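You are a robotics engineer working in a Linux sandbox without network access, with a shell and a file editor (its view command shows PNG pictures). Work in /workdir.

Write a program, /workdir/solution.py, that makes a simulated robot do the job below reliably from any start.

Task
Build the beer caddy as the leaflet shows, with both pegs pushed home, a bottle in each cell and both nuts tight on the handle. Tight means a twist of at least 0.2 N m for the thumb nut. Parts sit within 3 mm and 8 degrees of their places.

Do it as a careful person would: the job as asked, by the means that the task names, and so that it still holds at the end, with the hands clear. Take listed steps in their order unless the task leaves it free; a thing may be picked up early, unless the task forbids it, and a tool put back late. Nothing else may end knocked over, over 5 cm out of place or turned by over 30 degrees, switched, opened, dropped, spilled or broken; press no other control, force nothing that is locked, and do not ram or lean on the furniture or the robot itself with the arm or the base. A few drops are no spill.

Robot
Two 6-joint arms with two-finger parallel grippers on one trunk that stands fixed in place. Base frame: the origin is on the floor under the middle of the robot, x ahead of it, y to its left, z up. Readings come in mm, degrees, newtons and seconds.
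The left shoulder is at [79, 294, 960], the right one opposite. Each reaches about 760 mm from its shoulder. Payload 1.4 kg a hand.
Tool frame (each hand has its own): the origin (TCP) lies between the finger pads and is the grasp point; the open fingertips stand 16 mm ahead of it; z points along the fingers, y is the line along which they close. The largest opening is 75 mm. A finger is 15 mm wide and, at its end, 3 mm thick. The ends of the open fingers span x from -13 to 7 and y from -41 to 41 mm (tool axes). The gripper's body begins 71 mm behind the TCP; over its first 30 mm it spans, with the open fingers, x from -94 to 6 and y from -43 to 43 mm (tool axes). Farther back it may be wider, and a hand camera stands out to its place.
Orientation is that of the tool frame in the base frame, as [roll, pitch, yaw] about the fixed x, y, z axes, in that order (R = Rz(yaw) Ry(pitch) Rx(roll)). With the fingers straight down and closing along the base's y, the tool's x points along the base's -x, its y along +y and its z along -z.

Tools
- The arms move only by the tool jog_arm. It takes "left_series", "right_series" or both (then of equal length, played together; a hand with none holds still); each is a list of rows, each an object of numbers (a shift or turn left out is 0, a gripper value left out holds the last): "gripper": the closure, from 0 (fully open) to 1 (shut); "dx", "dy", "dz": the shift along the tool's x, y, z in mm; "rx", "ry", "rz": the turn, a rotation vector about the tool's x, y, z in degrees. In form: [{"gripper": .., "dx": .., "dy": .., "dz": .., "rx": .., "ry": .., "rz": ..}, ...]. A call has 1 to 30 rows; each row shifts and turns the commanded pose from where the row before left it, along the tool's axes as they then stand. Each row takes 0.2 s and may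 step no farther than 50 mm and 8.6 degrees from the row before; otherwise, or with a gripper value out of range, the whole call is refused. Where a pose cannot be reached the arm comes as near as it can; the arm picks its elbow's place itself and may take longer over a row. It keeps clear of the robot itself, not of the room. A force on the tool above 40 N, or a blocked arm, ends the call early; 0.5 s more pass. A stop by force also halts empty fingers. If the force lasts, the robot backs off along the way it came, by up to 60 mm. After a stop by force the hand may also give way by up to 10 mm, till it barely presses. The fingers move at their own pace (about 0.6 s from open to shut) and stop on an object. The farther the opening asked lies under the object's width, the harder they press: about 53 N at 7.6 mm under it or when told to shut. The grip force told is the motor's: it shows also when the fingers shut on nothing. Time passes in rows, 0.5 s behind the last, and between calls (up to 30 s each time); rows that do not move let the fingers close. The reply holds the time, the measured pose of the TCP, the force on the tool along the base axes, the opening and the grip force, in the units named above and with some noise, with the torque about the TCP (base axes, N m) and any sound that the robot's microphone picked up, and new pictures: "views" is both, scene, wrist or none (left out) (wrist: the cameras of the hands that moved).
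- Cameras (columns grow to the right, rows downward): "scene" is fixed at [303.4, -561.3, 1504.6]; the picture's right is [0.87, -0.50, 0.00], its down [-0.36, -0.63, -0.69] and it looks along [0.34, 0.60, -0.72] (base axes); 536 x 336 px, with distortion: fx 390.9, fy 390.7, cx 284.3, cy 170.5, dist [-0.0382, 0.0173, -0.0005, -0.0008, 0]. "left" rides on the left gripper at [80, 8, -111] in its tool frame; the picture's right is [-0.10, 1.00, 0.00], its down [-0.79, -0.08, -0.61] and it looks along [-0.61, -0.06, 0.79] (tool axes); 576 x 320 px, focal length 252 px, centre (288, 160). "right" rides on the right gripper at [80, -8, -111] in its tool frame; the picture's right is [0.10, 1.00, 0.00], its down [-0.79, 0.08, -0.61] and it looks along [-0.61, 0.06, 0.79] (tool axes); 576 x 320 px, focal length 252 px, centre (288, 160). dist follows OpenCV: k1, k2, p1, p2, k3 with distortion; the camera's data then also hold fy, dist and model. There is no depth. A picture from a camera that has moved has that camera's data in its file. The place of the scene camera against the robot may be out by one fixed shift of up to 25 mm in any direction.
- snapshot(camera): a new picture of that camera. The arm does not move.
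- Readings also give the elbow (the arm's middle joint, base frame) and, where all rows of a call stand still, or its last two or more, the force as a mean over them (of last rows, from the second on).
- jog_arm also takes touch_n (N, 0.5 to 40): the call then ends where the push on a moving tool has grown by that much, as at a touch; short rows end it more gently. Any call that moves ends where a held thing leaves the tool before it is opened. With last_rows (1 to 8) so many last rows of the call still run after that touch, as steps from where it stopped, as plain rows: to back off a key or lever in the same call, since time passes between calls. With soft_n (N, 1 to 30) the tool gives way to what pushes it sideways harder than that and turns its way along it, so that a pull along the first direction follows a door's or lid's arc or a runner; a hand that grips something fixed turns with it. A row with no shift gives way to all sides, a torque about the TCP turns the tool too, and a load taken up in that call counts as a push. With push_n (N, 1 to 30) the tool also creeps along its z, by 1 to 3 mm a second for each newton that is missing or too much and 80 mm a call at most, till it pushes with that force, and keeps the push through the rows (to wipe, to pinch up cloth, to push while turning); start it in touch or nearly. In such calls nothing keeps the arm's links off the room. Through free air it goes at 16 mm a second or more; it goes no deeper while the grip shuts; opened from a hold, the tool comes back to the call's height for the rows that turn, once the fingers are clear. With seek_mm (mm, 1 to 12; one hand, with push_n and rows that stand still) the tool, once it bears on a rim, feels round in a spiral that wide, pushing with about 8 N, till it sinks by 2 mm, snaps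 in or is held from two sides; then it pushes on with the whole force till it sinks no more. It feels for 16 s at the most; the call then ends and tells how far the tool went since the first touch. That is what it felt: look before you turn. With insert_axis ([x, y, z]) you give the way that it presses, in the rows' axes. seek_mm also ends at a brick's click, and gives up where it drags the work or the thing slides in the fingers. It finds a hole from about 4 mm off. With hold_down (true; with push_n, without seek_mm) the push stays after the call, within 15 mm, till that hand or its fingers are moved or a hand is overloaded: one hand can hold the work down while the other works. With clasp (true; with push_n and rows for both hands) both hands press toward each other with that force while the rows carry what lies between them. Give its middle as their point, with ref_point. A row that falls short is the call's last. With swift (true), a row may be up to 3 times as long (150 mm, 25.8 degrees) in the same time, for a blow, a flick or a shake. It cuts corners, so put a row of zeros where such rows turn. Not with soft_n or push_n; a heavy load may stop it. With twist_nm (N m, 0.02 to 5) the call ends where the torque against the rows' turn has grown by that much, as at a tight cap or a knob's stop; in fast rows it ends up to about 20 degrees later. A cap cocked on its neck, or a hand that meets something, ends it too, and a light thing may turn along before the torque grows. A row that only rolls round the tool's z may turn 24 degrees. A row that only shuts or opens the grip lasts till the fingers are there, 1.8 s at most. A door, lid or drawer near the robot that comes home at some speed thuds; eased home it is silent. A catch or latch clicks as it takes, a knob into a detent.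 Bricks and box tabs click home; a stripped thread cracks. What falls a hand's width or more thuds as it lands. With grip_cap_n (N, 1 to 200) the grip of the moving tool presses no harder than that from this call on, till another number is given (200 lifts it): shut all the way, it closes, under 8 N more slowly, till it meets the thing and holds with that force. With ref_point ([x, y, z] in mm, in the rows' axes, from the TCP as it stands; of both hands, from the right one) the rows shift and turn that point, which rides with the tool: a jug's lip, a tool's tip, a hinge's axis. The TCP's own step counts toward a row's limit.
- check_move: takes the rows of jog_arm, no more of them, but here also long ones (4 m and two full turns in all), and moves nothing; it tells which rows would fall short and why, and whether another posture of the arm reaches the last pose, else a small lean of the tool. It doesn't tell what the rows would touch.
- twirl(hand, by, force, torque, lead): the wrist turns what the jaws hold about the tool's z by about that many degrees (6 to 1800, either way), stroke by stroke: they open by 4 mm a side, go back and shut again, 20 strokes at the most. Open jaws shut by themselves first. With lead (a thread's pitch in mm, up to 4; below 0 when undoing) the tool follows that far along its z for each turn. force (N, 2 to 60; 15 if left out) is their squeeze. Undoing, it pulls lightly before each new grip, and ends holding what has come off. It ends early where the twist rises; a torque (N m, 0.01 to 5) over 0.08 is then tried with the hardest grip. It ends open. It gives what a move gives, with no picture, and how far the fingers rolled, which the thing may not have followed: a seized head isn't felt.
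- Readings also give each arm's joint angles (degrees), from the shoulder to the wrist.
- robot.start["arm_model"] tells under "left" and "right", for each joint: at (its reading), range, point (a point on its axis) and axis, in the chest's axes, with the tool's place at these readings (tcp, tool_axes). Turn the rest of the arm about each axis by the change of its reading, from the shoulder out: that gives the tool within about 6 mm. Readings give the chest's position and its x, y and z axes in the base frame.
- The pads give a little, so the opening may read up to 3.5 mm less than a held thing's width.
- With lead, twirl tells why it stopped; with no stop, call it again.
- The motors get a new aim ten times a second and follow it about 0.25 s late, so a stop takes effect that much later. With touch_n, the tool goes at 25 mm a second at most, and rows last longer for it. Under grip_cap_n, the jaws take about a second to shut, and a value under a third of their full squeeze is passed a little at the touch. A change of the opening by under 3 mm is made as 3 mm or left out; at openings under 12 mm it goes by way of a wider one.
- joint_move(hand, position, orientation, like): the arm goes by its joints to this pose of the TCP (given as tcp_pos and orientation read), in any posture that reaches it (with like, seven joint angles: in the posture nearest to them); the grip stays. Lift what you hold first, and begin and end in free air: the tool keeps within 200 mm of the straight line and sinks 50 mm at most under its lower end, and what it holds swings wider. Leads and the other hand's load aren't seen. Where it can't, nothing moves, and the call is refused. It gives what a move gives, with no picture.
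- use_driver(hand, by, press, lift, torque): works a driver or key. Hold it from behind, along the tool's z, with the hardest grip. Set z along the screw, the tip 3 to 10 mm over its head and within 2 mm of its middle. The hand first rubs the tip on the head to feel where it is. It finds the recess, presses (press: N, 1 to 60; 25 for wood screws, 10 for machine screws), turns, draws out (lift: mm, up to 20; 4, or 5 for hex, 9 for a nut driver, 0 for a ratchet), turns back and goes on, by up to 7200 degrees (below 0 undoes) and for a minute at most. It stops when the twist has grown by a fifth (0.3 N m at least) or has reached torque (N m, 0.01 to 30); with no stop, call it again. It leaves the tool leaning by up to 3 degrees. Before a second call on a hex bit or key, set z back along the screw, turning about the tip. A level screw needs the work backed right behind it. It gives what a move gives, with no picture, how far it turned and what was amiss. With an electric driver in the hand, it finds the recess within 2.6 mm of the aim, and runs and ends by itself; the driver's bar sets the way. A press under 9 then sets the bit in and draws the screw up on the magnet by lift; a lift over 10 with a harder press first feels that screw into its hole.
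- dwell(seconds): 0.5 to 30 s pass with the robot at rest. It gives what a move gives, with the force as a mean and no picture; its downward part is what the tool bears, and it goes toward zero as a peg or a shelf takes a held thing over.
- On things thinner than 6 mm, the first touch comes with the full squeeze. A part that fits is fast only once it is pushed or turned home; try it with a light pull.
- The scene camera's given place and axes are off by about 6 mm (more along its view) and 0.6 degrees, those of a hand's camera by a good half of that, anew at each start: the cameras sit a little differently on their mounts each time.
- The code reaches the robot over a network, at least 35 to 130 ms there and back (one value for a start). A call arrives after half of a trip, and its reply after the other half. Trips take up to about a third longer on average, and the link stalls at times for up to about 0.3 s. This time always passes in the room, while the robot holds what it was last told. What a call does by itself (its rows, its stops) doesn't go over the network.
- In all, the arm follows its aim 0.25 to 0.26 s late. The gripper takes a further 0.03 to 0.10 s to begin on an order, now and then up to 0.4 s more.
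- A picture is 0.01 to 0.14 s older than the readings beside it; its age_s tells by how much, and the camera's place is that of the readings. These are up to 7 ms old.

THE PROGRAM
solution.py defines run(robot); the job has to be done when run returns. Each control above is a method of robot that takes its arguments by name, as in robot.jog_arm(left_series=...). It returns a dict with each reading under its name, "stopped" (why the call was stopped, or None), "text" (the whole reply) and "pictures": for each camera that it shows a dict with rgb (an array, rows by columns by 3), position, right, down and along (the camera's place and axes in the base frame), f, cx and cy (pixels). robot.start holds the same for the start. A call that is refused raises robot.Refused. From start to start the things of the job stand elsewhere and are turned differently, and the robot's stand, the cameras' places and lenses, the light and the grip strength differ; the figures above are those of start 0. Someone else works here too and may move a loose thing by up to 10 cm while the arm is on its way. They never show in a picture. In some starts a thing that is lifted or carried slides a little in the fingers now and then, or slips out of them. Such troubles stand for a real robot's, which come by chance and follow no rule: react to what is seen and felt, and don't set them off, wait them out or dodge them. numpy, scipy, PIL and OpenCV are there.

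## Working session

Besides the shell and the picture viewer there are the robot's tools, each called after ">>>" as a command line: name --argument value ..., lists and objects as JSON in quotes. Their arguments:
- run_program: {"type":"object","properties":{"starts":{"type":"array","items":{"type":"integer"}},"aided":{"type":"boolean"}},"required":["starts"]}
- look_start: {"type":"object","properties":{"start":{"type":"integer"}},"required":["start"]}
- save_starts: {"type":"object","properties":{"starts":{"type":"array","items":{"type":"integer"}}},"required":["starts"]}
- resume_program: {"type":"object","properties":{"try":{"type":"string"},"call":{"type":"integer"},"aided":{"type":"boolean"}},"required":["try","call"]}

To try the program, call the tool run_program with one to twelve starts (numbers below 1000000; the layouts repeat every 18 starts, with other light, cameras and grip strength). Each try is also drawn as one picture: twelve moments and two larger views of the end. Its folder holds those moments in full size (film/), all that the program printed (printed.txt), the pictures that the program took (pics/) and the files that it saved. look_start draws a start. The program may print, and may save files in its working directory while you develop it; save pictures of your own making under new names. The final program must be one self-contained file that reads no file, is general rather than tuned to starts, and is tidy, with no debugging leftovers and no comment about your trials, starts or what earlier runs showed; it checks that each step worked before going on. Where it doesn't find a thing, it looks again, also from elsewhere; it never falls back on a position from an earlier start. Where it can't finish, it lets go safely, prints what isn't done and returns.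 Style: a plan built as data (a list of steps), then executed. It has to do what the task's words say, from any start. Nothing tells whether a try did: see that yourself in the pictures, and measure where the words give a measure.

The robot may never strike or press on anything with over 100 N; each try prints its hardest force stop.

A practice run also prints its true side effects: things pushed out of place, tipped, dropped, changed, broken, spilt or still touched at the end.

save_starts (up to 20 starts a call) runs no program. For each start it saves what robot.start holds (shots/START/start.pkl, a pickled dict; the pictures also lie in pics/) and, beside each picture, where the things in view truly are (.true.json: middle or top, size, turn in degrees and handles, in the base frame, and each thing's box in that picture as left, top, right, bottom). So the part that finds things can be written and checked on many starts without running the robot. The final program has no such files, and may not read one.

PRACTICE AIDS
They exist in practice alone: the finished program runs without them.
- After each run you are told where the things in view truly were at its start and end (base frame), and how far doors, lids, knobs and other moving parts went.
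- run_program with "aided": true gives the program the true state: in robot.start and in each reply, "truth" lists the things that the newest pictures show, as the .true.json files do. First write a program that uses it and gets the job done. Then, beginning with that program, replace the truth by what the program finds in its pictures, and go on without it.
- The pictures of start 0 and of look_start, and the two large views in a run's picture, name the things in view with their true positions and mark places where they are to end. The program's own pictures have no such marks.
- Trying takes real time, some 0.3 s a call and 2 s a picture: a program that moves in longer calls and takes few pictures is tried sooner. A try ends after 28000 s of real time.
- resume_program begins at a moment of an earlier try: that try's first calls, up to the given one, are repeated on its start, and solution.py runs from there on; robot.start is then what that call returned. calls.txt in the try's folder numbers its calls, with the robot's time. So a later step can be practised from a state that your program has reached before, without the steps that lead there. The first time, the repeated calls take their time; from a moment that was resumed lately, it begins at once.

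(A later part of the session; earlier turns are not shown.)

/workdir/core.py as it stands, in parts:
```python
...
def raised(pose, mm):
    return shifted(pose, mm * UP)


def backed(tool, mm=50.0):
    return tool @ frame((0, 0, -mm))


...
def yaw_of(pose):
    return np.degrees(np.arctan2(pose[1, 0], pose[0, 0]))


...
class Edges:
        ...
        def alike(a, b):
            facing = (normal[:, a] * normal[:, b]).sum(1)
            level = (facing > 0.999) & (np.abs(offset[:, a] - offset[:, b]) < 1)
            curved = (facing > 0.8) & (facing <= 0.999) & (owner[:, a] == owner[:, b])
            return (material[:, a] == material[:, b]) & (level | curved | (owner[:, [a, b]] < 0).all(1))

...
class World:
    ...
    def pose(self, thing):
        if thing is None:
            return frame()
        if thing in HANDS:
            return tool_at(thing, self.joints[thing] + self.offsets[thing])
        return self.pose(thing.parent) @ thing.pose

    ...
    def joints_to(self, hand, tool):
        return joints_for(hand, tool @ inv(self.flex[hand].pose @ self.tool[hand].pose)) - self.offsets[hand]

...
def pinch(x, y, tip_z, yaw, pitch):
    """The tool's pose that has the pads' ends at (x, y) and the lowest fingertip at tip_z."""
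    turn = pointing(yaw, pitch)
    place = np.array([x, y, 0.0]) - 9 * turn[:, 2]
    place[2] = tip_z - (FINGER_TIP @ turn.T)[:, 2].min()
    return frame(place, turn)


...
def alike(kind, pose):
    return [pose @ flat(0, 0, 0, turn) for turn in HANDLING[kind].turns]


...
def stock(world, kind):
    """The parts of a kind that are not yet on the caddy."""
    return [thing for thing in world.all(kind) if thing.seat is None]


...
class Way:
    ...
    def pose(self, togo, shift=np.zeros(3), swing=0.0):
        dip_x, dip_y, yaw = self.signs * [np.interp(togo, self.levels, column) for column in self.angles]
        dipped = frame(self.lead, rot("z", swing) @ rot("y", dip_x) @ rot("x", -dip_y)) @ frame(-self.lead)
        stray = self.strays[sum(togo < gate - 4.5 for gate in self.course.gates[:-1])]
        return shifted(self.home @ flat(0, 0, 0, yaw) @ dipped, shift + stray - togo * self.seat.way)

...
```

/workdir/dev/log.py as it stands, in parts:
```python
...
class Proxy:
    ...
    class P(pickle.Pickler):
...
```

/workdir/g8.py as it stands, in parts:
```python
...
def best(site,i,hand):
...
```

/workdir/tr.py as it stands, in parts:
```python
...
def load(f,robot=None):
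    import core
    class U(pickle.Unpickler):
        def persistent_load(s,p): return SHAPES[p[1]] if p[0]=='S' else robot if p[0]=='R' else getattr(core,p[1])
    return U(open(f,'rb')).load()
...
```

```bash
cd /workdir && ls shots | head -30; ls shots/11 shots/11/pics; python - <<'E'
import json,glob
for s in range(18):
    fs=glob.glob(f'shots/{s}/pics/*scene*.true.json')+glob.glob(f'shots/{s}/*scene*.true.json')
    if not fs: continue
    t=json.load(open(fs[0]))
    if s==0: print(str(t)[:600])
    th=t if isinstance(t,list) else t.get('things',t)
    try: print(s,[(x['name'][:10],[round(v) for v in (x.get('middle') or x.get('top'))[:2]]) for x in th if 'bottle' in x['name'] or 'slat' in x['name']])
    except Exception as e: print(e); break
E
grep -n "bottle" runs/036_start11/log.txt | grep -E "grasp|set_down|^[0-9]+:bottle" | cut -c1-150; cat u7.py
```

```text
0
1
10
11
12
13
14
15
16
17
2
3
4
5
6
7
8
9
shots/11:
pics
start.pkl

shots/11/pics:
000_left.json
000_left.png
000_left.true.json
000_right.json
000_right.png
000_right.true.json
000_scene.json
000_scene.png
000_scene.true.json
{'time_s': 0.0, 'things': [{'name': 'caddy floor', 'centre': [545.0, 105.0, 752.0], 'size': [184.0, 160.0, 24.0], 'yaw': -95.0, 'tilt': 0, 'foot_top_z': [740.0, 764.0], 'box': [199, 142, 283, 215]}, {'name': 'end board', 'centre': [595.0, 372.0, 862.0], 'size': [12.0, 156.0, 237.0], 'yaw': -90.0, 'tilt': 0, 'foot_top_z': [744.0, 981.0], 'box': [186, 45, 239, 120]}, {'name': 'locking peg', 'centre': [488.0, -77.0, 749.0], 'size': [18.0, 18.0, 60.0], 'yaw': -64.0, 'tilt': 90, 'foot_top_z': [740.0, 758.0], 'box': [239, 227, 263, 245]}, {'name': 'side slat', 'centre': [360.0, 320.0, 780.0], 'size'
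'NoneType' object is not subscriptable
7:[8 19s] grasp ('left', 'bottle', array([380.,  24., 740.]), np.float64(1.9))
123:[178 301s] grasp ('right', 'bottle', array([ 638., -185.,  740.]), np.float64(2.1))
132:[194 327s] grasp ('right', 'bottle', array([ 605., -283.,  740.]), np.float64(2.4))
451:[617 1042s] grasp ('left', 'bottle', array([650., 169., 740.]), np.float64(1.3))
483:[656 1092s] grasp ('right', 'bottle', array([642., -77., 740.]), np.float64(1.9))
513:[693 1152s] grasp ('right', 'bottle', array([ 684., -172.,  740.]), np.float64(1.6))
624:bottle [428.4  36.3 763.5] -60.3 0.3
625:bottle [398.7  88.5 763.4] 89.7 0.3
626:bottle [ 813.7 -252.5  740. ] 2.0 0.2
635:bottle [374.2   4.3 763.6] -15.3 1.2
from tr import *
import core,sys,time
core.log=lambda *a:None
b,n=load(sys.argv[1]); w=b.world; F=w.pose(b.floor); kind=sys.argv[2]
print('bench',w.bench[:3,3].round(),round(yaw_of(w.bench),1))
for t in w.things:
    P=w.pose(t)
    if t.parent is None: print(t.kind,P[:3,3].round(),round(yaw_of(P)),'rel',apply(inv(w.bench),P[:3,3]).round())
for t in stock(w,kind):
    P=w.pose(t); print('==',t.kind,P[:3,3].round(),round(yaw_of(P)))
    for hand in HANDS:
        room=gripper_room(w,hand,kind,ignore=[t])
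        H=HANDLING[kind]
        for gi,(c,g) in enumerate(H.grips+H.spares):
            best=None
            for at in alike(kind,P):
                tools=[backed(at@g),at@g,raised(at@g,H.rise)]
                J=[w.joints_to(hand,x) for x in tools]; sp=min(map(joint_room,J))
                if sp<0: continue
                gaps=np.min([room.gaps(j) for j in J],axis=0)
                names=[x.kind for x in room.things]+['BORDER','BENCH','?','trunk']
                if len(names)>len(gaps): names.remove('?')
                o=np.argsort(gaps)[:3]
                e=(min(sp,gaps.min()),round(sp,1),[(names[i],round(float(gaps[i]),1)) for i in o],round(yaw_of(at)))
                if best is None or e[0]>best[0]: best=e
            if best: print(hand,gi,best[1:])
```

```bash
cd /workdir && cat src/p2_shapes.py | sed -n 95,207p
```

```text
        keep = mouths | ((filled != 8) & (filled < 15))
        self.points, self.tangents, self.labels = points[keep], tangents[keep], labels[keep]
        return self

    def edge_points(self, eye):
        """Edge points, their directions and their edges' numbers, as seen from a point."""
        points, tangents, labels = [self.points], [self.tangents], [self.labels]
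        for number, (axis, z0, r0, z1, r1) in enumerate(self.rounds):
            seen, slope = np.delete(eye, axis), (r1 - r0) / (z1 - z0)
            cosine = (r0 + slope * (eye[axis] - z0)) / max(norm(seen), 1e-6)
            if abs(cosine) >= 1:
                continue
            count = max(1, round((z1 - z0) / self.spacing))
            for way in (0, 1):
                angle = np.arctan2(seen[1], seen[0]) + (2 * way - 1) * np.arccos(cosine)
                out = np.array([[np.cos(angle), np.sin(angle)]])
                a, b = lift(r0 * out, axis, z0)[0], lift(r1 * out, axis, z1)[0]
                points.append(a + np.outer((np.arange(count) + 0.5) / count, b - a))
                tangents.append(np.tile(unit(b - a), (count, 1)))
                labels.append(np.full(count, len(self.lines) + 2 * number + way))
        return np.vstack(points), np.vstack(tangents), np.concatenate(labels)


def span(size, middle=0.0):
    return middle - size / 2, middle + size / 2


def floor_shape():
    shape = Shape().box(span(184), span(160), (0, 24), PALE)
    for end in (-1, 1):
        shape.hole(rectangle(*span(12.8, 66 * end), *span(80.8)), 2, 24)
        shape.hole(ring(4.25, 12, (0, 14)), 0, 92 * end)
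    return shape.hole(rectangle(*span(6.8), *span(120.4)), 2, 24)


def board_shape():
    shape = Shape().box(span(12), span(80), (0, 20), PALE).box((-6, 1), span(156), (20, 104), PALE)
    for across in ((-78, -69.2), (-60, 60), (69.2, 78)):
        shape.box((1, 6), across, (20, 104), PALE)
    shape.prism([(-52, 104), (52, 104), (15, 205), (-15, 205)], 0, -6, 6, PALE)
    return shape.turned([(205, 3), (237, 3)], 2, STEEL)


def divider_shape(whole, cut):
    shape = Shape().box(span(119), span(6), whole, BROWN)
    return shape.box((-59.5, -3.5), span(6), cut, BROWN).box((3.5, 59.5), span(6), cut, BROWN)


def handle_shape():
    shape = Shape().box(span(168), span(26), (0, 16), BROWN)
    return shape.hole(ring(3.7, 12, (-66, 0)), 2, 16).hole(ring(3.7, 12, (66, 0)), 2, 16)


def bottle_shape():
    shape = Shape().turned([(0, 27), (40, 27)], 2, GLASS, [1]).turned([(40, 27), (80, 27)], 2, UNKNOWN, [1])
    shape.turned([(80, 27), (100, 27), (120, 19.3), (140, 11.7), (158, 11.7)], 2, GLASS)
    return shape.turned([(158, 15), (168, 15)], 2, BRASS, [0, 1])


FINGER_TIP = np.array([(5.5, .1, 15.7), (5.5, 2.9, 15.7), (-5.4, .1, 15.7), (-5.4, 2, 15.7), (-17.3, .1, 2.6)])


def finger_shape(way):
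    """A finger, with its pad in the plane y = 0; way tells on which side of it the finger lies."""
    shape, mirror = Shape(4), np.array([1, way, 1])
    tip = FINGER_TIP * mirror
    knee = np.array([(6.1, 7.4, -11.7), (6.1, 1.6, -11.7), (-29.1, .6, -11.7), (-29.1, 5, -11.7)]) * mirror
    root = np.array([(7.4, 22.7, -52), (7.4, 4, -52), (-46.4, 1.8, -31), (-71, 4, -52), (-71, 20, -52)]) * mirror
    shape.solids += [solid(np.vstack([tip, knee]), ROBOT), solid(np.vstack([knee, root]), ROBOT)]
    shape.lines += [(tip[1], knee[0]), (knee[0], root[0]), (tip[0], tip[1]), (tip[0], tip[2]),
                    (tip[2], tip[4]), (tip[4], knee[2]), (knee[2], root[2])]
    return shape.box((-92, 7.5), sorted((4 * way, 24 * way)), (-70, -52), ROBOT, edges=False)


def hand_shape(side):
    shape = Shape().box((-94, 7), span(90), (-101, -70), ROBOT, edges=False)
    shape.box((-20, 7), sorted((0, 45 * side)), (-76, -62), ROBOT, edges=False)
    return shape.box((-74, -14), span(60), (-195, -101), ROBOT, edges=False)


def camera_shape(side):
    shape = Shape().box((74, 104), span(30, 8 * side), (-136, -106), ROBOT, edges=False)
    return shape.box((-14, 74), span(14, 4 * side), (-128, -112), ROBOT, edges=False)


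SHAPES = {name: shape.finish() for name, shape in {
    "floor": floor_shape(),
    "end board": board_shape(),
    "peg": Shape(3).box((-30, -8), span(18), span(18), BROWN).turned(
        [(-8, 3.9), (26, 3.9), (30, 2.4)], 0, BROWN, [2]),
    "slat": Shape().box(span(129), span(8), (0, 72), GREEN),
    "notched divider": divider_shape((0, 40), (40, 72)),
    "forked divider": divider_shape((32, 64), (0, 32)),
    "bottle": bottle_shape(),
    "handle": handle_shape(),
    "nut": Shape(3).turned([(0, 7.8), (4, 7.8)], 2, BRASS, [0]).turned(
        [(4, 12.5), (14, 12.5)], 2, BRASS, [0, 1]).hole(ring(3.4), 2, 14),
    "board rack": Shape().box(span(104), span(100), (0, 23.6), PALE),
    "slat rack": Shape().box(span(124), span(146), (0, 13.8), PALE),
    "divider stand": Shape().box(span(133.5), span(27.5), (0, 13.8), PALE),
    "turning space": Shape().prism(ring(135, 16), 2, 0, 100, PALE, edges=False),
    "finger +": finger_shape(1), "finger -": finger_shape(-1),
    "left hand": hand_shape(1), "right hand": hand_shape(-1),
    "left camera": camera_shape(1), "right camera": camera_shape(-1),
    "link": Shape().box(span(310), span(70), span(70), ROBOT, edges=False),
    "wrist": Shape().prism(ring(31, 12, (37, 0)), 2, -30, 90, ROBOT, edges=False).prism(
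        [(-67, -20), (-37, -30), (37, 30), (37, 90), (3, 90), (-67, 20)], 1, -32, 32, ROBOT, edges=False),
}.items()}


def gripper_bodies(hand, opening):
    return [(SHAPES["finger +"], frame((0, opening / 2, 0))), (SHAPES["finger -"], frame((0, -opening / 2, 0))),
            (SHAPES[hand + " hand"], frame()), (SHAPES[hand + " camera"], frame())]
```

```bash
cd /workdir && python - <<'E'
import json,glob
for s in range(18):
    th={}
    for f in glob.glob(f'shots/{s}/pics/*.true.json'):
        for x in json.load(open(f))['things']: th[(x['name'],tuple(round(v) for v in x['centre'][:2]))]=1
    print(s,[k[1] for k in th if 'bottle' in k[0]],[k[1] for k in th if 'slat' in k[0]][:1])
E
sed -n 1,30p runs/036_start11/log.txt | cut -c1-170; grep -n "WORKTOP\|AHEAD" src/p5*.py src/p4*.py | head
```

```text
0 [(608, -130), (684, 173), (772, -205), (610, -219)] [(360, 320)]
1 [(689, -102), (594, -101), (405, -110), (600, -209)] [(410, 320)]
2 [(649, -204), (634, -344), (549, -174), (549, -336)] [(360, 220)]
3 [(607, -161), (580, -282), (516, -113), (499, -202)] [(310, 270)]
4 [(621, 115), (621, -67), (515, -244), (502, -56)] [(310, 320)]
5 [(552, -110), (550, -218), (448, -114), (438, -200)] [(260, 270)]
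6 [(710, -188), (736, -71), (627, -282), (405, -195)] [(410, 220)]
7 [(299, 180), (259, -205), (558, -161), (515, -43)] [(260, 370)]
8 [(589, -200), (577, -313), (476, -210), (488, -339)] [(310, 220)]
9 [(618, -190), (777, -252), (375, -42), (663, -285)] [(410, 270)]
10 [(566, -8), (568, -161), (433, -64), (263, 56)] [(260, 370)]
11 [(621, -197), (795, -269), (369, 20), (586, -294)] [(360, 270)]
12 [(406, 175), (560, -175), (384, -205), (537, -47)] [(310, 370)]
13 [(605, -178), (719, -300), (518, -236), (400, -36)] [(310, 220)]
14 [(586, -159), (298, -171), (426, -311), (685, -241)] [(310, 270)]
15 [(605, 125), (582, -271), (483, -191), (365, -92)] [(310, 220)]
16 [(627, -47), (565, -146), (535, -47), (736, -180)] [(310, 370)]
17 [(625, -79), (599, -182), (488, -91), (476, -231)] [(310, 320)]
   look 0 left 2.0s  | missing floor notched divider bottle
   look 0 right 0.7s  | missing bottle
   look 2 left 0.2s  | missing bottle
   look 4 right 0.2s  | missing
   look 6 left 0.1s nut:0.48/30 | missing
   look 8 right 0.1s bottle:0.78/80 | missing
[8 19s] grasp ('left', 'bottle', array([380.,  24., 740.]), np.float64(1.9))
   look 10 left 0.1s bottle:0.82/60 | missing
   look 12 left 0.1s bottle:0.77/60 | missing
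      move 14 left rows 1 err [-1.9  2.8 -1.1] [0.3 0.1 0.1] F [ 0.2  0.8 -1.4] w 50.0
      move 17 left rows 6 err [-0.8  2.1 -3.7] [0.5 0.7 0.1] F [-1.3  0.1 -5.3] w 28.2
   look 18 left 0.1s bottle:0.71/51 | missing
[18 45s] set_down (array([651., 164., 740.]), -13)
   look 20 left 0.1s bottle:0.68/57 | missing
   look 26 left 0.1s bottle:0.77/59 | missing
[26 57s] grasp ('left', 'handle', array([465., 151., 740.]), np.float64(2.5))
   look 28 left 0.1s handle:0.96/86 | missing
   look 30 left 0.1s handle:0.92/89 | missing
   look 35 left 0.1s handle:0.88/74 | missing
[35 70s] set_down (array([429., 414., 740.]), 20)
   look 38 left 0.1s handle:0.89/74 | missing
   look 44 left 0.1s handle:0.98/64 | missing
[44 89s] grasp ('left', 'nut', array([468.,  30., 740.]), np.float64(2.7))
[44 89s] rest right
   look 46 right 0.2s  | missing
   look 48 left 0.1s nut:0.82/31 | missing
   look 50 left 0.1s nut:0.76/34 | missing
   look 54 left 0.1s nut:0.87/30 | missing
[54 112s] set_down (array([564., 408., 740.]), 9)
   look 57 left 0.1s board :0.42/32 nut:0.90/31 | missing
src/p5_finding.py:21:WORKTOP = np.array([(-112.0, -660.0), (385.0, 225.0)])  # corners, from the slat rack's middle
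src/p5_finding.py:22:AHEAD = flat(390, 290, BENCH_Z)  # until that rack is found: puts the worktop squarely before the robot
src/p5_finding.py:71:    low, high = ((170, -480), (870, 520)) if world.bench is None else world.bench[:2, 3] + WORKTOP
```

```bash
cd /workdir && cat tr.py; cat > u14.py <<'E'
from tr import *
import core
core.log=lambda *a:None
b,n=load('runs/036_start11/s0738.pkl'); w=b.world
t=stock(w,'bottle')[0]; P=w.pose(t); print(P[:3,3],w.offsets)
for tip in (150,140):
  for pitch in (45,60,66,72,78,85,90):
    g=pinch(0,0,tip,0,pitch); best=None
    for at in alike('bottle',P):
        J=[w.joints_to('right',x) for x in (backed(at@g),at@g,raised(at@g,35))]
        e=(min(map(joint_room,J)),round(yaw_of(at)),np.array(J[1]).round(),np.array(J[2]).round())
        if best is None or e[0]>best[0]: best=e
    print(tip,pitch,g[:3,3].round(),best)
E
OMP_NUM_THREADS=1 python u14.py
```

```text
from core import *
import json,glob,pickle
np.set_printoptions(precision=2,suppress=True,linewidth=200)
NAME={'caddy floor':'floor','locking peg':'peg','side slat':'slat','handle bar':'handle','stubby bottle':'bottle','thumb nut':'nut'}
def truth(s):
    out={}
    for f in glob.glob(f'/workdir/shots/{s%18}/pics/*.true.json'):
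        for t in json.load(open(f))['things']: out[(t['name'],tuple(t['centre']))]=t
    res=[]
    for t in out.values():
        n=NAME.get(t['name'],t['name']); c=np.array(t['centre'],float); z=t['foot_top_z'][0]
        res.append((n,flat(c[0],c[1],z if n!='peg' else 749,t['yaw'])))
        if n=='forked divider': res+=[('slat rack',flat(c[0]-52,c[1],740)),('board rack',flat(c[0]+131,c[1]+20,740))]
        if n=='notched divider': res.append(('divider stand',flat(c[0],c[1],740)))
    return res
def draw(w,hand,view,s=1.5,only=None):
    things,bodies=w.bodies(hand)
    E=Edges(view,w.pose(w.camera[hand]),bodies,[i for i,t in enumerate(things) if only is None or t in only])
    im=cv2.resize(view.rgb[:,:,::-1].copy(),None,fx=s,fy=s,interpolation=cv2.INTER_CUBIC)
    if len(E.pixel):
        E.measure(3); ch=np.arange(len(E.pixel)); wt=E.nearest(ch,ch*0.,0.9)[1]
        for p,x in zip(E.pixel,wt):
            cv2.circle(im,tuple(np.round(((p+0.5)*s-0.5)*8).astype(int)),7,(0,0,255) if x<0.3 else (0,255,0),-1,cv2.LINE_AA,3)
    return np.ascontiguousarray(im[::-1,::-1])
def sheet(ims,cols,out):
    ims=list(ims)
    while len(ims)%cols: ims.append(ims[0]*0)
    cv2.imwrite(out,np.vstack([np.hstack(ims[j:j+cols]) for j in range(0,len(ims),cols)]))
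def align(w,tr):
    A=frame()
    for lim in(70,70,40,20,10):
        pr=[]
        for t in w.things:
            P=A@w.pose(t); c=[(norm(T[:3,3]-P[:3,3]),i) for i,(n,T) in enumerate(tr) if n==t.kind]
            if c and min(c)[0]<lim: pr.append((w.pose(t)[:2,3],tr[min(c)[1]][1][:2,3]))
        if len(pr)<2: break
        a,b=np.array(pr).transpose(1,0,2); da,db=a-a.mean(0),b-b.mean(0)
        ang=np.degrees(np.arctan2((da[:,0]*db[:,1]-da[:,1]*db[:,0]).sum(),(da*db).sum()))
        A=flat(*b.mean(0),0,ang)@flat(*-a.mean(0),0)
    return A
def compare(w,tr):
    out=[];left=list(tr); A=align(w,tr); worst=0
    for t in w.things:
        P=A@w.pose(t); c=[(norm(T[:3,3]-P[:3,3]),i) for i,(n,T) in enumerate(left) if n==t.kind]
        if not c: out.append(f'EXTRA {t.kind} {P[:3,3].round()}'); continue
        d,i=min(c)
        if d>15: out.append(f'FALSE {t.kind} {P[:3,3].round()} d={d:.0f}')
        else: n,T=left.pop(i); worst=max(worst,d)
    return out+['worst %.1f'%worst,'MISSING '+' '.join(n for n,T in left if n not in('slat','end board','forked divider','board rack','notched divider'))]
def plot(series,title='',size=(420,300),line=False):
    """series: list of (x,y[,colour])"""
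    W,H=size; im=np.full((H,W,3),255,np.uint8); xs=np.concatenate([s[0] for s in series]); ys=np.concatenate([s[1] for s in series])
    x0,x1,y0,y1=xs.min(),xs.max()+1e-9,ys.min(),ys.max()+1e-9
    P=lambda x,y:(int(40+(x-x0)/(x1-x0)*(W-50)),int(H-20-(y-y0)/(y1-y0)*(H-45)))
    if x0<0<x1: cv2.line(im,P(0,y0),P(0,y1),(200,200,200))
    if y0<0<y1: cv2.line(im,P(x0,0),P(x1,0),(200,200,200))
    for k,s in enumerate(series):
        c=[(200,0,0),(0,0,220),(0,150,0),(0,0,0),(200,0,200),(0,160,200)][k%6]; pts=[P(x,y) for x,y in zip(s[0],s[1])]
        for p in pts: cv2.circle(im,p,2,c,-1)
        if line: cv2.polylines(im,[np.array(pts)],False,c)
    for t,p in((title,(45,14)),('%.3g'%y1,(0,30)),('%.3g'%y0,(0,H-22)),('%.3g'%x0,(35,H-4)),('%.3g'%x1,(W-45,H-4))): cv2.putText(im,t,p,0,0.42,(0,0,0))
    return im
def load(f,robot=None):
    import core
    class U(pickle.Unpickler):
        def persistent_load(s,p): return SHAPES[p[1]] if p[0]=='S' else robot if p[0]=='R' else getattr(core,p[1])
    return U(open(f,'rb')).load()
def loadview(f):
    w,hand,rgb,fl,watched=load(f); return w,hand,View(dict(rgb=rgb,f=fl,cx=288,cy=160)),watched
[ 813.42 -252.7   740.01] {'left': array([-1.18, -0.04,  0.16, -1.45,  0.57, -1.47]), 'right': array([ 1.16, -0.04, -0.11, -4.21, -0.67, -3.23])}
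150 45 [ -6.   0. 165.] (np.float64(-5.06402672542589), 2, array([ 3., 76., 14., 50., 92.,  4.]), array([ 3., 73., 14., 53., 92.,  4.]))
150 60 [ -8.   0. 163.] (np.float64(-5.06402672542589), 2, array([ 3., 79., 14., 32., 92.,  4.]), array([ 3., 76., 14., 35., 92.,  4.]))
150 66 [ -8.   0. 161.] (np.float64(-5.06402672542589), 2, array([ 3., 81., 14., 24., 93.,  4.]), array([ 3., 78., 14., 27., 93.,  4.]))
150 72 [ -9.   0. 160.] (np.float64(-5.06402672542589), 2, array([ 3., 81., 20., 12., 93.,  3.]), array([ 3., 80., 14., 19., 93.,  3.]))
150 78 [ -9.   0. 159.] (np.float64(6.61378523730566), 2, array([ 3., 73., 41., -7., 93.,  3.]), array([ 3., 71., 37., -1., 93.,  3.]))
150 85 [ -9.   0. 157.] (np.float64(12.421257695814301), 2, array([  3.,  72.,  50., -22.,  93.,   3.]), array([  3.,  68.,  49., -18.,  93.,   3.]))
150 90 [ -9.   0. 156.] (np.float64(14.542542179160606), 2, array([  3.,  73.,  53., -31.,  93.,   3.]), array([  3.,  69.,  53., -27.,  93.,   3.]))
140 45 [ -6.   0. 155.] (np.float64(-5.06402672542589), 2, array([ 3., 77., 14., 49., 92.,  4.]), array([ 3., 74., 14., 52., 92.,  4.]))
140 60 [ -8.   0. 153.] (np.float64(-5.06402672542589), 2, array([ 3., 80., 14., 30., 92.,  4.]), array([ 3., 77., 14., 34., 92.,  4.]))
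140 66 [ -8.   0. 151.] (np.float64(-5.06402672542589), 2, array([ 3., 82., 14., 23., 93.,  4.]), array([ 3., 79., 14., 26., 93.,  4.]))
140 72 [ -9.   0. 150.] (np.float64(-5.06402672542589), 2, array([ 3., 80., 23.,  9., 93.,  3.]), array([ 3., 81., 14., 18., 93.,  3.]))
140 78 [ -9.   0. 149.] (np.float64(7.279185398532952), 2, array([ 3., 74., 41., -9., 93.,  3.]), array([ 3., 71., 39., -3., 93.,  3.]))
140 85 [ -9.   0. 147.] (np.float64(12.66754784492666), 2, array([  3.,  73.,  50., -23.,  93.,   3.]), array([  3.,  69.,  49., -19.,  93.,   3.]))
140 90 [ -9.   0. 146.] (np.float64(14.378136606553806), 2, array([  3.,  74.,  53., -32.,  93.,   3.]), array([  3.,  70.,  53., -29.,  93.,   3.]))
```

```bash
cd /workdir && cat src/p5_finding.py
```

```text
# ---------------------------------------------------------------- finding and following things

# What is looked for: its colour, how many there are, the turns to try, and its members as
# (kind, x, y, z, yaw). The parts that stand in racks are looked for together with their racks.
Sought = namedtuple("Sought", "material count yaws members")
SOUGHT = [
    Sought(GREEN, 1, range(-9, 10, 3), [
        ("slat rack", 0, 0, 0, 0), ("slat", -52, 0, 4, -90), ("slat", 0, 0, 4, -90),
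        ("forked divider", 52, 0, 4, -90), ("board rack", 183, 20, 0, 0),
        ("end board", 183, -12, 4, 90), ("end board", 183, 52, 4, -90)]),
    Sought(PALE, 1, range(0, 180, 9), [("floor", 0, 0, 0, 0)]),
    Sought(BROWN, 1, range(-15, 16, 5), [("divider stand", 0, 0, 0, 0), ("notched divider", 0, 0, 4, 0)]),
    Sought(BRASS, 4, [0], [("bottle", 0, 0, 0, 0)]),
    Sought(BROWN, 1, range(0, 180, 6), [("handle", 0, 0, 0, 0)]),
    Sought(BROWN, 2, range(0, 360, 15), [("peg", 0, 0, 9, 0)]),
    Sought(BRASS, 2, [0], [("nut", 0, 0, 0, 0)]),
]
RACKS = ("slat rack", "board rack", "divider stand")
WORKTOP = np.array([(-112.0, -660.0), (385.0, 225.0)])  # corners, from the slat rack's middle
AHEAD = flat(390, 290, BENCH_Z)  # until that rack is found: puts the worktop squarely before the robot
ON_BENCH = spread(1, z=0.04, tilt=0.03, yaw=0.7)  # how a thing slides on the bench
SLID = np.array([1.5, 0.02, 1.5, 0.05, 2.0, 0.05])  # how it slides between the fingers, along the tool's axes


def soft(values, width):
    return 0.5 + 0.5 * np.tanh(values / (2 * width))


def colour_maps(view, free):
    """For each material, how well each pixel's colour suits it, judged against the grey bench."""
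    logs = np.log(cv2.GaussianBlur(view.rgb.astype(np.float32), (0, 0), 0.8) + 8)
    hues = np.stack([logs[..., 0] - logs[..., 2], logs[..., 1] - logs[..., 0]], axis=2)
    grey = free & (np.abs(hues[..., 0] - 0.07) < 0.2) & (np.abs(hues[..., 1] + 0.03) < 0.1)
    warm, green = np.moveaxis(hues - (np.median(hues[grey], axis=0) if grey.any() else 0), 2, 0)
    red, wood = -green - 0.39 * warm, soft(warm - 0.2, 0.04)
    glare = soft(logs[..., :2].min(2) - 5.42, 0.03) * soft(warm - 0.02, 0.02)
    greens = cv2.morphologyEx(soft(green - 0.09, 0.02), cv2.MORPH_CLOSE, np.ones((7, 7)))
    return {GREEN: greens,
            PALE: np.maximum(glare, wood * soft(0.03 - red, 0.012) * soft(0.75 - warm, 0.05)),
            BROWN: soft(warm - 0.36, 0.06) * soft(red + 0.003, 0.012) * soft(0.36 - red, 0.02),
            BRASS: np.maximum(glare, wood * soft(-0.04 - red, 0.015))}


def template(sought, random):
    """Points inside the pieces of the sought colour, and a fence of points round them."""
    pieces = [apply(flat(*place), piece.corners) for kind, *place in sought.members
              for piece in SHAPES[kind].solids if piece.material == sought.material]
    inside = np.vstack([random.dirichlet(np.full(len(corners), 1.5 / len(corners)), 48 // len(pieces)) @ corners
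                        for corners in pieces])
    corners = np.vstack(pieces)
    swollen = (corners[:, None, :2] + ring(6.0, 8)).reshape(-1, 2)
    hull = swollen[ConvexHull(swollen).vertices]
    hull = np.vstack([hull, hull[:1]])
    run = np.r_[0, np.cumsum(np.linalg.norm(np.diff(hull, axis=0), axis=1))]
    fence = np.c_[tuple(np.interp(np.arange(24) * run[-1] / 24, run, column) for column in hull.T)]
    return np.vstack([inside, lift(fence, 2, corners[:, 2].min()), lift(fence, 2, corners[:, 2].max())])


def colour_guesses(world, view, camera, sought, colour, hits):
    """Poses on the bench at which the sought thing's colour fills its outline, with scores, best first."""
    points = template(sought, world.random)
    inside = points[:-48]
    middle = inside[np.linalg.norm(inside - inside.mean(0), axis=1).argmin()]
    known = (hits.owner >= 0) & (hits.material == sought.material)
    rows, columns = np.nonzero((colour > 0.6) & ~known)
    rays = view.rays(np.c_[columns, rows]) @ camera[:3, :3].T
    rays = rays[rays[:, 2] < -0.1]
    places = camera[:2, 3] + rays[:, :2] * (BENCH_Z + middle[2] - camera[2, 3]) / rays[:, 2:]
    low, high = ((170, -480), (870, 520)) if world.bench is None else world.bench[:2, 3] + WORKTOP
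    places = np.unique(np.round(places[((places > low) & (places < high)).all(1)] / 3) * 3, axis=0)
    places = world.random.permutation(places)[:30000 // max(len(sought.yaws), 10)]
    to_camera = inv(camera).astype(np.float32)

    def score(places, yaw):
        local = (points - [*middle[:2], 0]) @ (to_camera[:3, :3] @ rot("z", yaw)).T
        seen = (apply(to_camera, lift(places, 2, BENCH_Z))[:, None] + local).astype(np.float32)
        pixels = view.project(seen)
        column, row = np.moveaxis(np.clip(np.rint(pixels), 0, view.size - 1).astype(int), 2, 0)
        hidden = ~view.holds(pixels, 0) | known[row, column]
        hidden |= (hits.owner[row, column] >= 0) & (hits.depth[row, column] < seen[..., 2])
        values = colour[row, column]
        filled = np.where(hidden, 0.3, values)[:, :-48].mean(1)
        fence = np.where(hidden, 0.2, values)[:, -48:].reshape(len(places), 2, 24).min(1).mean(1)
        return filled - 1.5 * fence

    if not len(places):
        return
    scores = np.array([score(places, yaw) for yaw in sought.yaws])
    while scores.max() > 0.4:
        turn, best = np.unravel_index(scores.argmax(), scores.shape)
        near = places[best] + world.random.normal(size=(150, 2)) * 3
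        yaws = [sought.yaws[turn] + step for step in ((-6, -3, 0, 3, 6) if len(sought.yaws) > 1 else (0,))]
        fine = np.array([score(near, yaw) for yaw in yaws])
        step, nearest = np.unravel_index(fine.argmax(), fine.shape)
        yield flat(*near[nearest], BENCH_Z, yaws[step]) @ frame((-middle[0], -middle[1], 0)), fine.max()
        alike = np.abs(wrap(np.array(sought.yaws) - sought.yaws[turn], 180)) < 40
        scores[np.ix_(alike, np.linalg.norm(places - places[best], axis=1) < 30)] = 0


def try_guess(world, hand, view, sought, pose, colour_score):
    """Keeps a guess if the picture shows the edges of such a thing there."""
    before = world.snapshot()
    (kind, *place), *others = sought.members
    group = [world.add(kind, pose @ flat(*place), EXACT)]
    camera, errors = world.locate(world.camera[hand])
    ray = pose[:3, 3] - camera[:3, 3]
    errors = carried(errors, ray)
    errors[:3] -= np.outer(ray / ray[2], errors[2])
    errors[3:5] = 0
    world.tie(group[0], errors)
    world.loosen(group[0], ON_BENCH * [6, 6, 1, 1, 1, 0 if len(sought.yaws) == 1 else 7])
    for kind, *place in others:
        doubt = spread(3, z=0.04, tilt=0.03, yaw=0.5) if kind in RACKS else spread(1, tilt=0.4, yaw=0.4)
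        group.append(world.add(kind, flat(*place), doubt, group[0]))
    scores = np.array([(0, 0), *world.fit(hand, view, group).values()])
    there = world.pose(group[0])[:2, 3]
    crowded = any(thing.parent is None and thing not in group and norm(thing.pose[:2, 3] - there) < 20
                  for thing in world.things)
    agreement, outline = scores.T
    if (crowded or outline.sum() < 5 or (agreement[outline > 25] < 0.4).any()
            or np.average(agreement, weights=outline) < 0.76 - 0.25 * colour_score):
        world.restore(before)
        return False
    if group[0].kind == "slat rack":
        world.bench = world.pose(group[0])
    elif group[0].kind != "floor":
        group[0].found_from = camera[:3, 3]
    return True


def missing(world):
    return [sought for sought in SOUGHT if len(world.all(sought.members[-1][0])) < sought.count]


def doubtful(world):
    return [thing for thing in world.things if thing.found_from is not None]


def find_missing(world, hand, view):
    """Looks through a view for all that has not been found yet or has been lost."""
    hits = None
    for sought in missing(world):
        for _ in range(sought.count):
            camera = world.pose(world.camera[hand])
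            if hits is None:
                grid = np.mgrid[1:view.size[1]:3, 1:view.size[0]:3]
                coarse = cast(view, camera, world.bodies(hand)[1], grid[::-1].reshape(2, -1).T.astype(float))
                fine = np.ix_(np.arange(view.size[1]) // 3, np.arange(view.size[0]) // 3)
                hits = Hits(*(column.reshape(grid[0].shape)[fine] for column in coarse[:3]), None, None)
                colours = colour_maps(view, hits.material == GREY)
            guesses = colour_guesses(world, view, camera, sought, colours[sought.material], hits)
            if not any(try_guess(world, hand, view, sought, *guess) for guess in itertools.islice(guesses, 4)):
                break
            hits = None
            if sought not in missing(world):
                break


def is_loose(thing):
    return thing.parent is None and thing.kind not in RACKS and thing.kind != "floor"


def members(world, root):
    return [root] + [thing for thing in world.things if thing.parent is root]


def root_of(world, thing):
    """The thing on the bench, or in a hand, that carries this one."""
    return root_of(world, thing.parent) if thing.parent in world.things else thing


def mean_score(scores, things):
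    """The mean agreement of some things, and the amount of their outline."""
    agreement, outline = np.array([(0, 1e-6)] + [scores[thing] for thing in things if thing in scores]).T
    return np.average(agreement, weights=outline), outline.sum()


def unsettle(world, root, mm):
    """Allows that a thing has slid by so much, on the bench or between the fingers."""
    if root.parent is None:
        world.loosen(root, ON_BENCH * [mm, mm, 1, 1, 1, mm])
    else:
        world.loosen(root, SLID * mm / 2, world.pose(root.parent))


def fit_widely(world, hand, view, group, flex=0.0):
    """Fits a group; what agrees badly is tried again with more doubt, and the better fit is kept.

    flex is the share of that doubt that also falls on the camera's own place."""
    before, families = world.snapshot(), {}
    for thing in group:
        families.setdefault(root_of(world, thing), []).append(thing)
    scores = world.fit(hand, view, group)
    for mm in (4, 12):
        poor = [root for root, family in families.items()
                for agreement, outline in [mean_score(scores, family)] if agreement < 0.58 and outline > 8]
        if not poor:
            break
        best, doubted = world.snapshot(), sum((families[root] for root in poor), [])
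        world.restore(before)
        world.loosen(world.flex[hand], FLEX * mm * flex)
        for root in poor:
            unsettle(world, root, mm)
        wider = world.fit(hand, view, group)
        if (mean_score(wider, doubted)[0] > max(mean_score(scores, doubted)[0] + 0.1, 0.5)
                and mean_score(wider, group)[0] > mean_score(scores, group)[0]):
            scores = wider
        else:
            world.restore(best)
    return scores


def absorb(world, hand, view, watched=()):
    """Learns what a view shows; gives the agreement and the outline seen for each thing in it."""
    if world.held(hand) is None and world.opening[hand] > 15:
        world.fit(hand, view, world.fingers[hand], 0.6)
    steady = [thing for thing in world.things if thing not in watched and not is_loose(thing)]
    scores = fit_widely(world, hand, view, steady, 0.17) if steady else {}
    for thing in list(watched) + [thing for thing in world.things if is_loose(thing) and thing not in watched]:
        scores.update(world.fit(hand, view, [thing]) if thing.seat else fit_widely(world, hand, view, [thing]))
    for root in [thing for thing in world.things if thing.parent is None]:
        family = members(world, root)
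        agreement, outline = mean_score(scores, family)
        if agreement > 0.5:
            root.misses = 0
            if root in doubtful(world) and outline > 6 and norm(world.pose(world.camera[hand])[:3, 3] - root.found_from) > 80:
                root.found_from = None
        elif agreement < 0.33 and outline > 6:
            root.misses += 2 if agreement < 0.15 and outline > 40 else 1
        as_found = any([kind for kind, *_ in sought.members] == [thing.kind for thing in family] for sought in SOUGHT)
        if root.misses >= 2 and as_found:
            world.things = [thing for thing in world.things if thing not in family]
    find_missing(world, hand, view)
    world.bench = world.pose(world.all("slat rack")[0]) if world.all("slat rack") else None
    return scores
```

```bash
cd /workdir && cat src/p4_world.py
```

```text
# ---------------------------------------------------------------- what is known, and how well

FLEX = np.array([1.3, 1.3, 1.3, 0.25, 0.25, 0.25])
EXACT = np.zeros(6)


def spread(x, y=None, z=0.1, tilt=0.1, yaw=0.1):
    return np.array([x, x if y is None else y, z, tilt, tilt, yaw])


def carried(jacobian, lever):
    """The errors of a frame's origin, taken to a point that is fixed to the frame."""
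    return np.vstack([jacobian[:3] + np.radians(np.cross(jacobian[3:].T, lever)).T, jacobian[3:]])


def camera_mount(hand):
    place = np.array([80.0, 8.0 * side_of(hand), -111.5])
    along = unit([0, 0, -7.9] - place)
    right = unit(np.cross(along, UP))
    return frame(place, np.c_[right, np.cross(along, right), along])


class Thing:
    """A body or frame; its pose is kept relative to its parent (a thing, a hand's name or None)."""

    misses = 0  # views in a row that have not shown it where it should be
    found_from = None  # the camera's place when it was found, until a view from elsewhere has borne that out
    seat = None

    def __init__(self, kind, pose, parent, slot):
        self.kind, self.pose, self.parent, self.slot = kind, pose, parent, slot

    @property
    def shape(self):
        return SHAPES[self.kind]


class World:
    """A Kalman filter over the arms' hidden errors and the poses of all things."""

    def __init__(self):
        self.cov = np.zeros((0, 0))
        self.random = np.random.default_rng(1)
        self.frames, self.things = [], []
        self.bench = None
        self.margin = 4.0  # mm that a hand at work keeps from other things
        self.joints, self.opening, self.offsets, self.offset_slot = {}, {}, {}, {}
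        self.flex, self.tool, self.camera, self.fingers = {}, {}, {}, {}
        for hand in HANDS:
            self.offsets[hand], self.offset_slot[hand] = np.zeros(6), self.grow([1.2, 1.5, 1.5, 2, 2, 2])
            self.flex[hand] = self.frame("flex", frame(), hand, FLEX)
            self.tool[hand] = self.frame("tool", frame(), self.flex[hand], spread(2.5, z=2.5, tilt=1.5, yaw=1.5))
            self.camera[hand] = self.frame("camera", camera_mount(hand), self.tool[hand],
                                           spread(2.8, z=3.2, tilt=0.35, yaw=0.35))
            self.fingers[hand] = [self.frame(kind, frame(), self.tool[hand], EXACT) for kind in ("finger +", "finger -")]

    def grow(self, deviations):
        self.cov = np.pad(self.cov, (0, 6))
        self.cov[-6:, -6:] = np.diag(np.square(deviations))
        return slice(len(self.cov) - 6, len(self.cov))

    def frame(self, kind, pose, parent, deviations):
        self.frames.append(Thing(kind, pose, parent, self.grow(deviations)))
        return self.frames[-1]

    def add(self, kind, pose, deviations, parent=None):
        self.things.append(self.frame(kind, pose, parent, deviations))
        return self.things[-1]

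    def all(self, kind):
        return [thing for thing in self.things if thing.kind == kind]

    def held(self, hand):
        return next((thing for thing in self.things if thing.parent is self.tool[hand]), None)

    def snapshot(self):
        return (self.cov.copy(), dict(self.offsets), list(self.things), [(f, f.pose) for f in self.frames])

    def restore(self, snapshot):
        cov, offsets, things, frames = snapshot
        self.cov, self.offsets, self.things = cov.copy(), dict(offsets), list(things)
        self.frames = [thing for thing, _ in frames]
        for thing, pose in frames:
            thing.pose = pose

    def pose(self, thing):
        if thing is None:
            return frame()
        if thing in HANDS:
            return tool_at(thing, self.joints[thing] + self.offsets[thing])
        return self.pose(thing.parent) @ thing.pose

    def locate(self, thing):
        """A thing's pose in the base frame, and how the state's errors shift and turn it."""
        jacobian = np.zeros((6, len(self.cov)))
        if thing is None:
            return frame(), jacobian
        if thing in HANDS:
            tool, places, axes = chain(thing, self.joints[thing] + self.offsets[thing])
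            jacobian[:, self.offset_slot[thing]] = np.c_[np.radians(np.cross(axes, tool[:3, 3] - places)), axes].T
            return tool, jacobian
        parent, jacobian = self.locate(thing.parent)
        jacobian = carried(jacobian, parent[:3, :3] @ thing.pose[:3, 3])
        jacobian[:3, thing.slot.start:thing.slot.start + 3] += parent[:3, :3]
        jacobian[3:, thing.slot.start + 3:thing.slot.stop] += parent[:3, :3]
        return parent @ thing.pose, jacobian

    def relative(self, thing, base):
        """How the state's errors move a thing against another one, along the base frame's axes."""
        (pose, own), (there, common) = self.locate(thing), self.locate(base)
        return own - carried(common, pose[:3, 3] - there[:3, 3])

    def doubt(self, thing, base, point):
        """Covariance of a thing's shift at a point, and of its turn, against another thing."""
        jacobian = carried(self.relative(thing, base), point - self.pose(thing)[:3, 3])
        return jacobian @ self.cov @ jacobian.T

    def correct(self, error):
        for hand in HANDS:
            self.offsets[hand] = self.offsets[hand] + error[self.offset_slot[hand]]
        for thing in self.frames:
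            step = error[thing.slot]
            thing.pose = frame(thing.pose[:3, 3] + step[:3], from_rotvec(step[3:]) @ thing.pose[:3, :3])

    def loosen(self, thing, deviations, about=None):
        """Adds doubt to a thing's pose, in the given frame or else along the base's axes."""
        origin = self.pose(thing)[:3, 3]
        about = frame(origin) if about is None else about
        root = carried(np.kron(np.eye(2), about[:3, :3]) * deviations, origin - about[:3, 3])
        root = np.kron(np.eye(2), self.pose(thing.parent)[:3, :3].T) @ root
        self.cov[thing.slot, thing.slot] += root @ root.T

    def tie(self, thing, jacobian):
        """Makes a thing's error follow from the state's errors as the jacobian tells."""
        rows = jacobian @ self.cov
        self.cov[thing.slot], self.cov[:, thing.slot] = rows, rows.T
        self.cov[thing.slot, thing.slot] = rows @ jacobian.T

    def attach(self, thing, parent):
        """From now on the thing moves with this parent."""
        jacobian, there = self.relative(thing, parent), self.pose(parent)
        thing.pose, thing.parent = inv(there) @ self.pose(thing), parent
        self.tie(thing, np.kron(np.eye(2), there[:3, :3].T) @ jacobian)

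    def put(self, thing, parent, pose, deviations):
        """Forgets what was known of a thing; its doubt is given along the parent's axes."""
        thing.pose, thing.parent, thing.misses = pose, parent, 0
        self.cov[thing.slot], self.cov[:, thing.slot] = 0, 0
        self.cov[thing.slot, thing.slot] = np.diag(np.square(deviations))

    def read(self, reply):
        """Takes in the arms' readings; the further an arm went, the less is known of its flex."""
        for hand in HANDS:
            turn = Rotation.from_euler("xyz", reply[hand + "_orientation"], degrees=True).as_matrix()
            joints = joints_for(hand, frame(reply[hand + "_tcp_pos"], turn))
            kept = np.exp(-norm(joints - self.joints.get(hand, joints)) / 90)
            self.joints[hand], self.opening[hand] = joints, reply[hand + "_gripper_width"]
            flex = self.flex[hand]
            flex.pose = between(frame(), flex.pose, kept)
            self.cov[flex.slot] *= kept
            self.cov[:, flex.slot] *= kept
            self.cov[flex.slot, flex.slot] += np.diag((1 - kept ** 2) * FLEX ** 2)
            for finger, way in zip(self.fingers[hand], (1, -1)):
                self.put(finger, self.tool[hand], frame((0, way * self.opening[hand] / 2, 0)), spread(0.15, 0.3, 0.15))

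    def tool_for(self, hand, joints):
        """Where the tool truly is when the joints read so."""
        return tool_at(hand, joints + self.offsets[hand]) @ self.flex[hand].pose @ self.tool[hand].pose

    def joints_to(self, hand, tool):
        return joints_for(hand, tool @ inv(self.flex[hand].pose @ self.tool[hand].pose)) - self.offsets[hand]

    def arm_bodies(self, hand, joints, opening):
        """An arm as (shape, pose) bodies: two fingers, the hand, its camera and the links."""
        tool = self.tool_for(hand, joints)
        bodies = [(shape, tool @ pose) for shape, pose in gripper_bodies(hand, opening)]
        _, places, axes = chain(hand, joints + self.offsets[hand])
        return bodies + [(SHAPES[kind], link_frame(start, end, axes[1]))
                         for start, end, kind in zip(places[1:4], places[2:5], ("link", "link", "wrist"))]

    def bodies(self, viewer):
        """All that a hand's camera may see, as things and as (shape, pose) bodies."""
        things = self.things + self.fingers["left"] + self.fingers["right"]
        bodies = [(thing.shape, self.pose(thing)) for thing in things]
        bodies.append((SHAPES[viewer + " hand"], self.pose(self.tool[viewer])))
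        hand = other(viewer)
        return things, bodies + self.arm_bodies(hand, self.joints[hand], self.opening[hand])[2:]

    def fit(self, hand, view, group, least=0.45):
        """Matches a group of things to a view and learns from those that agree with it.

        Gives, for each thing in view, the agreement and the amount of outline that it rests on."""
        relative = np.vstack([self.relative(thing, self.camera[hand]) for thing in group])
        values, ways = np.linalg.eigh(relative @ self.cov @ relative.T)
        ways, sizes = ways[:, values > 1e-5], np.sqrt(values[values > 1e-5])
        gain, root = self.cov @ relative.T @ (ways / sizes), (ways * sizes).reshape(len(group), 6, -1)
        before, error = self.snapshot(), np.zeros(len(sizes))
        for turn in range(3):
            things, bodies = self.bodies(hand)
            numbers = [things.index(thing) for thing in group]
            edges = Edges(view, self.pose(self.camera[hand]), bodies, numbers)
            if edges.weight.sum() < 2:
                self.restore(before)
                return {}
            effect = np.zeros((len(edges.body), len(sizes)))
            for number, block in zip(numbers, root):
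                own = edges.body == number
                lever = edges.point[own] - bodies[number][1][:3, 3]
                effect[own] = np.c_[edges.pull[own], np.radians(np.cross(lever, edges.pull[own]))] @ block
            chosen, start = np.arange(len(effect)), -effect @ error
            reach = np.clip(3 * np.percentile(np.linalg.norm(effect, axis=1), 85), 4, 45)
            edges.measure(int(reach if turn == 0 else min(reach, 7)))
            if turn == 0:
                error = edges.search(chosen, start, effect, self.random)
            error, _ = edges.settle(chosen, start, effect, error)
            expected = start + effect @ error
            self.restore(before)
            if np.percentile(np.abs(expected), 90) < 1.5 or turn == 2:
                break
            self.correct(gain @ error)
        scores, trusted = {}, np.zeros(len(effect), bool)
        for thing, number in zip(group, numbers):
            own = edges.body == number
            if edges.weight[own].sum() >= 2:
                scores[thing] = edges.agreement(own, expected[own]), float(edges.weight[own].sum())
                trusted |= own & (scores[thing][0] >= least)
        if trusted.any():
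            effect = effect[trusted]
            error, weight = edges.settle(chosen[trusted], start[trusted], effect, error, (0.9, 0.7))
            left = np.linalg.inv(np.eye(len(error)) + (effect.T * weight) @ effect)
            self.correct(gain @ error)
            self.cov -= gain @ (np.eye(len(error)) - left) @ gain.T
            self.cov = (self.cov + self.cov.T) / 2
        return scores
```

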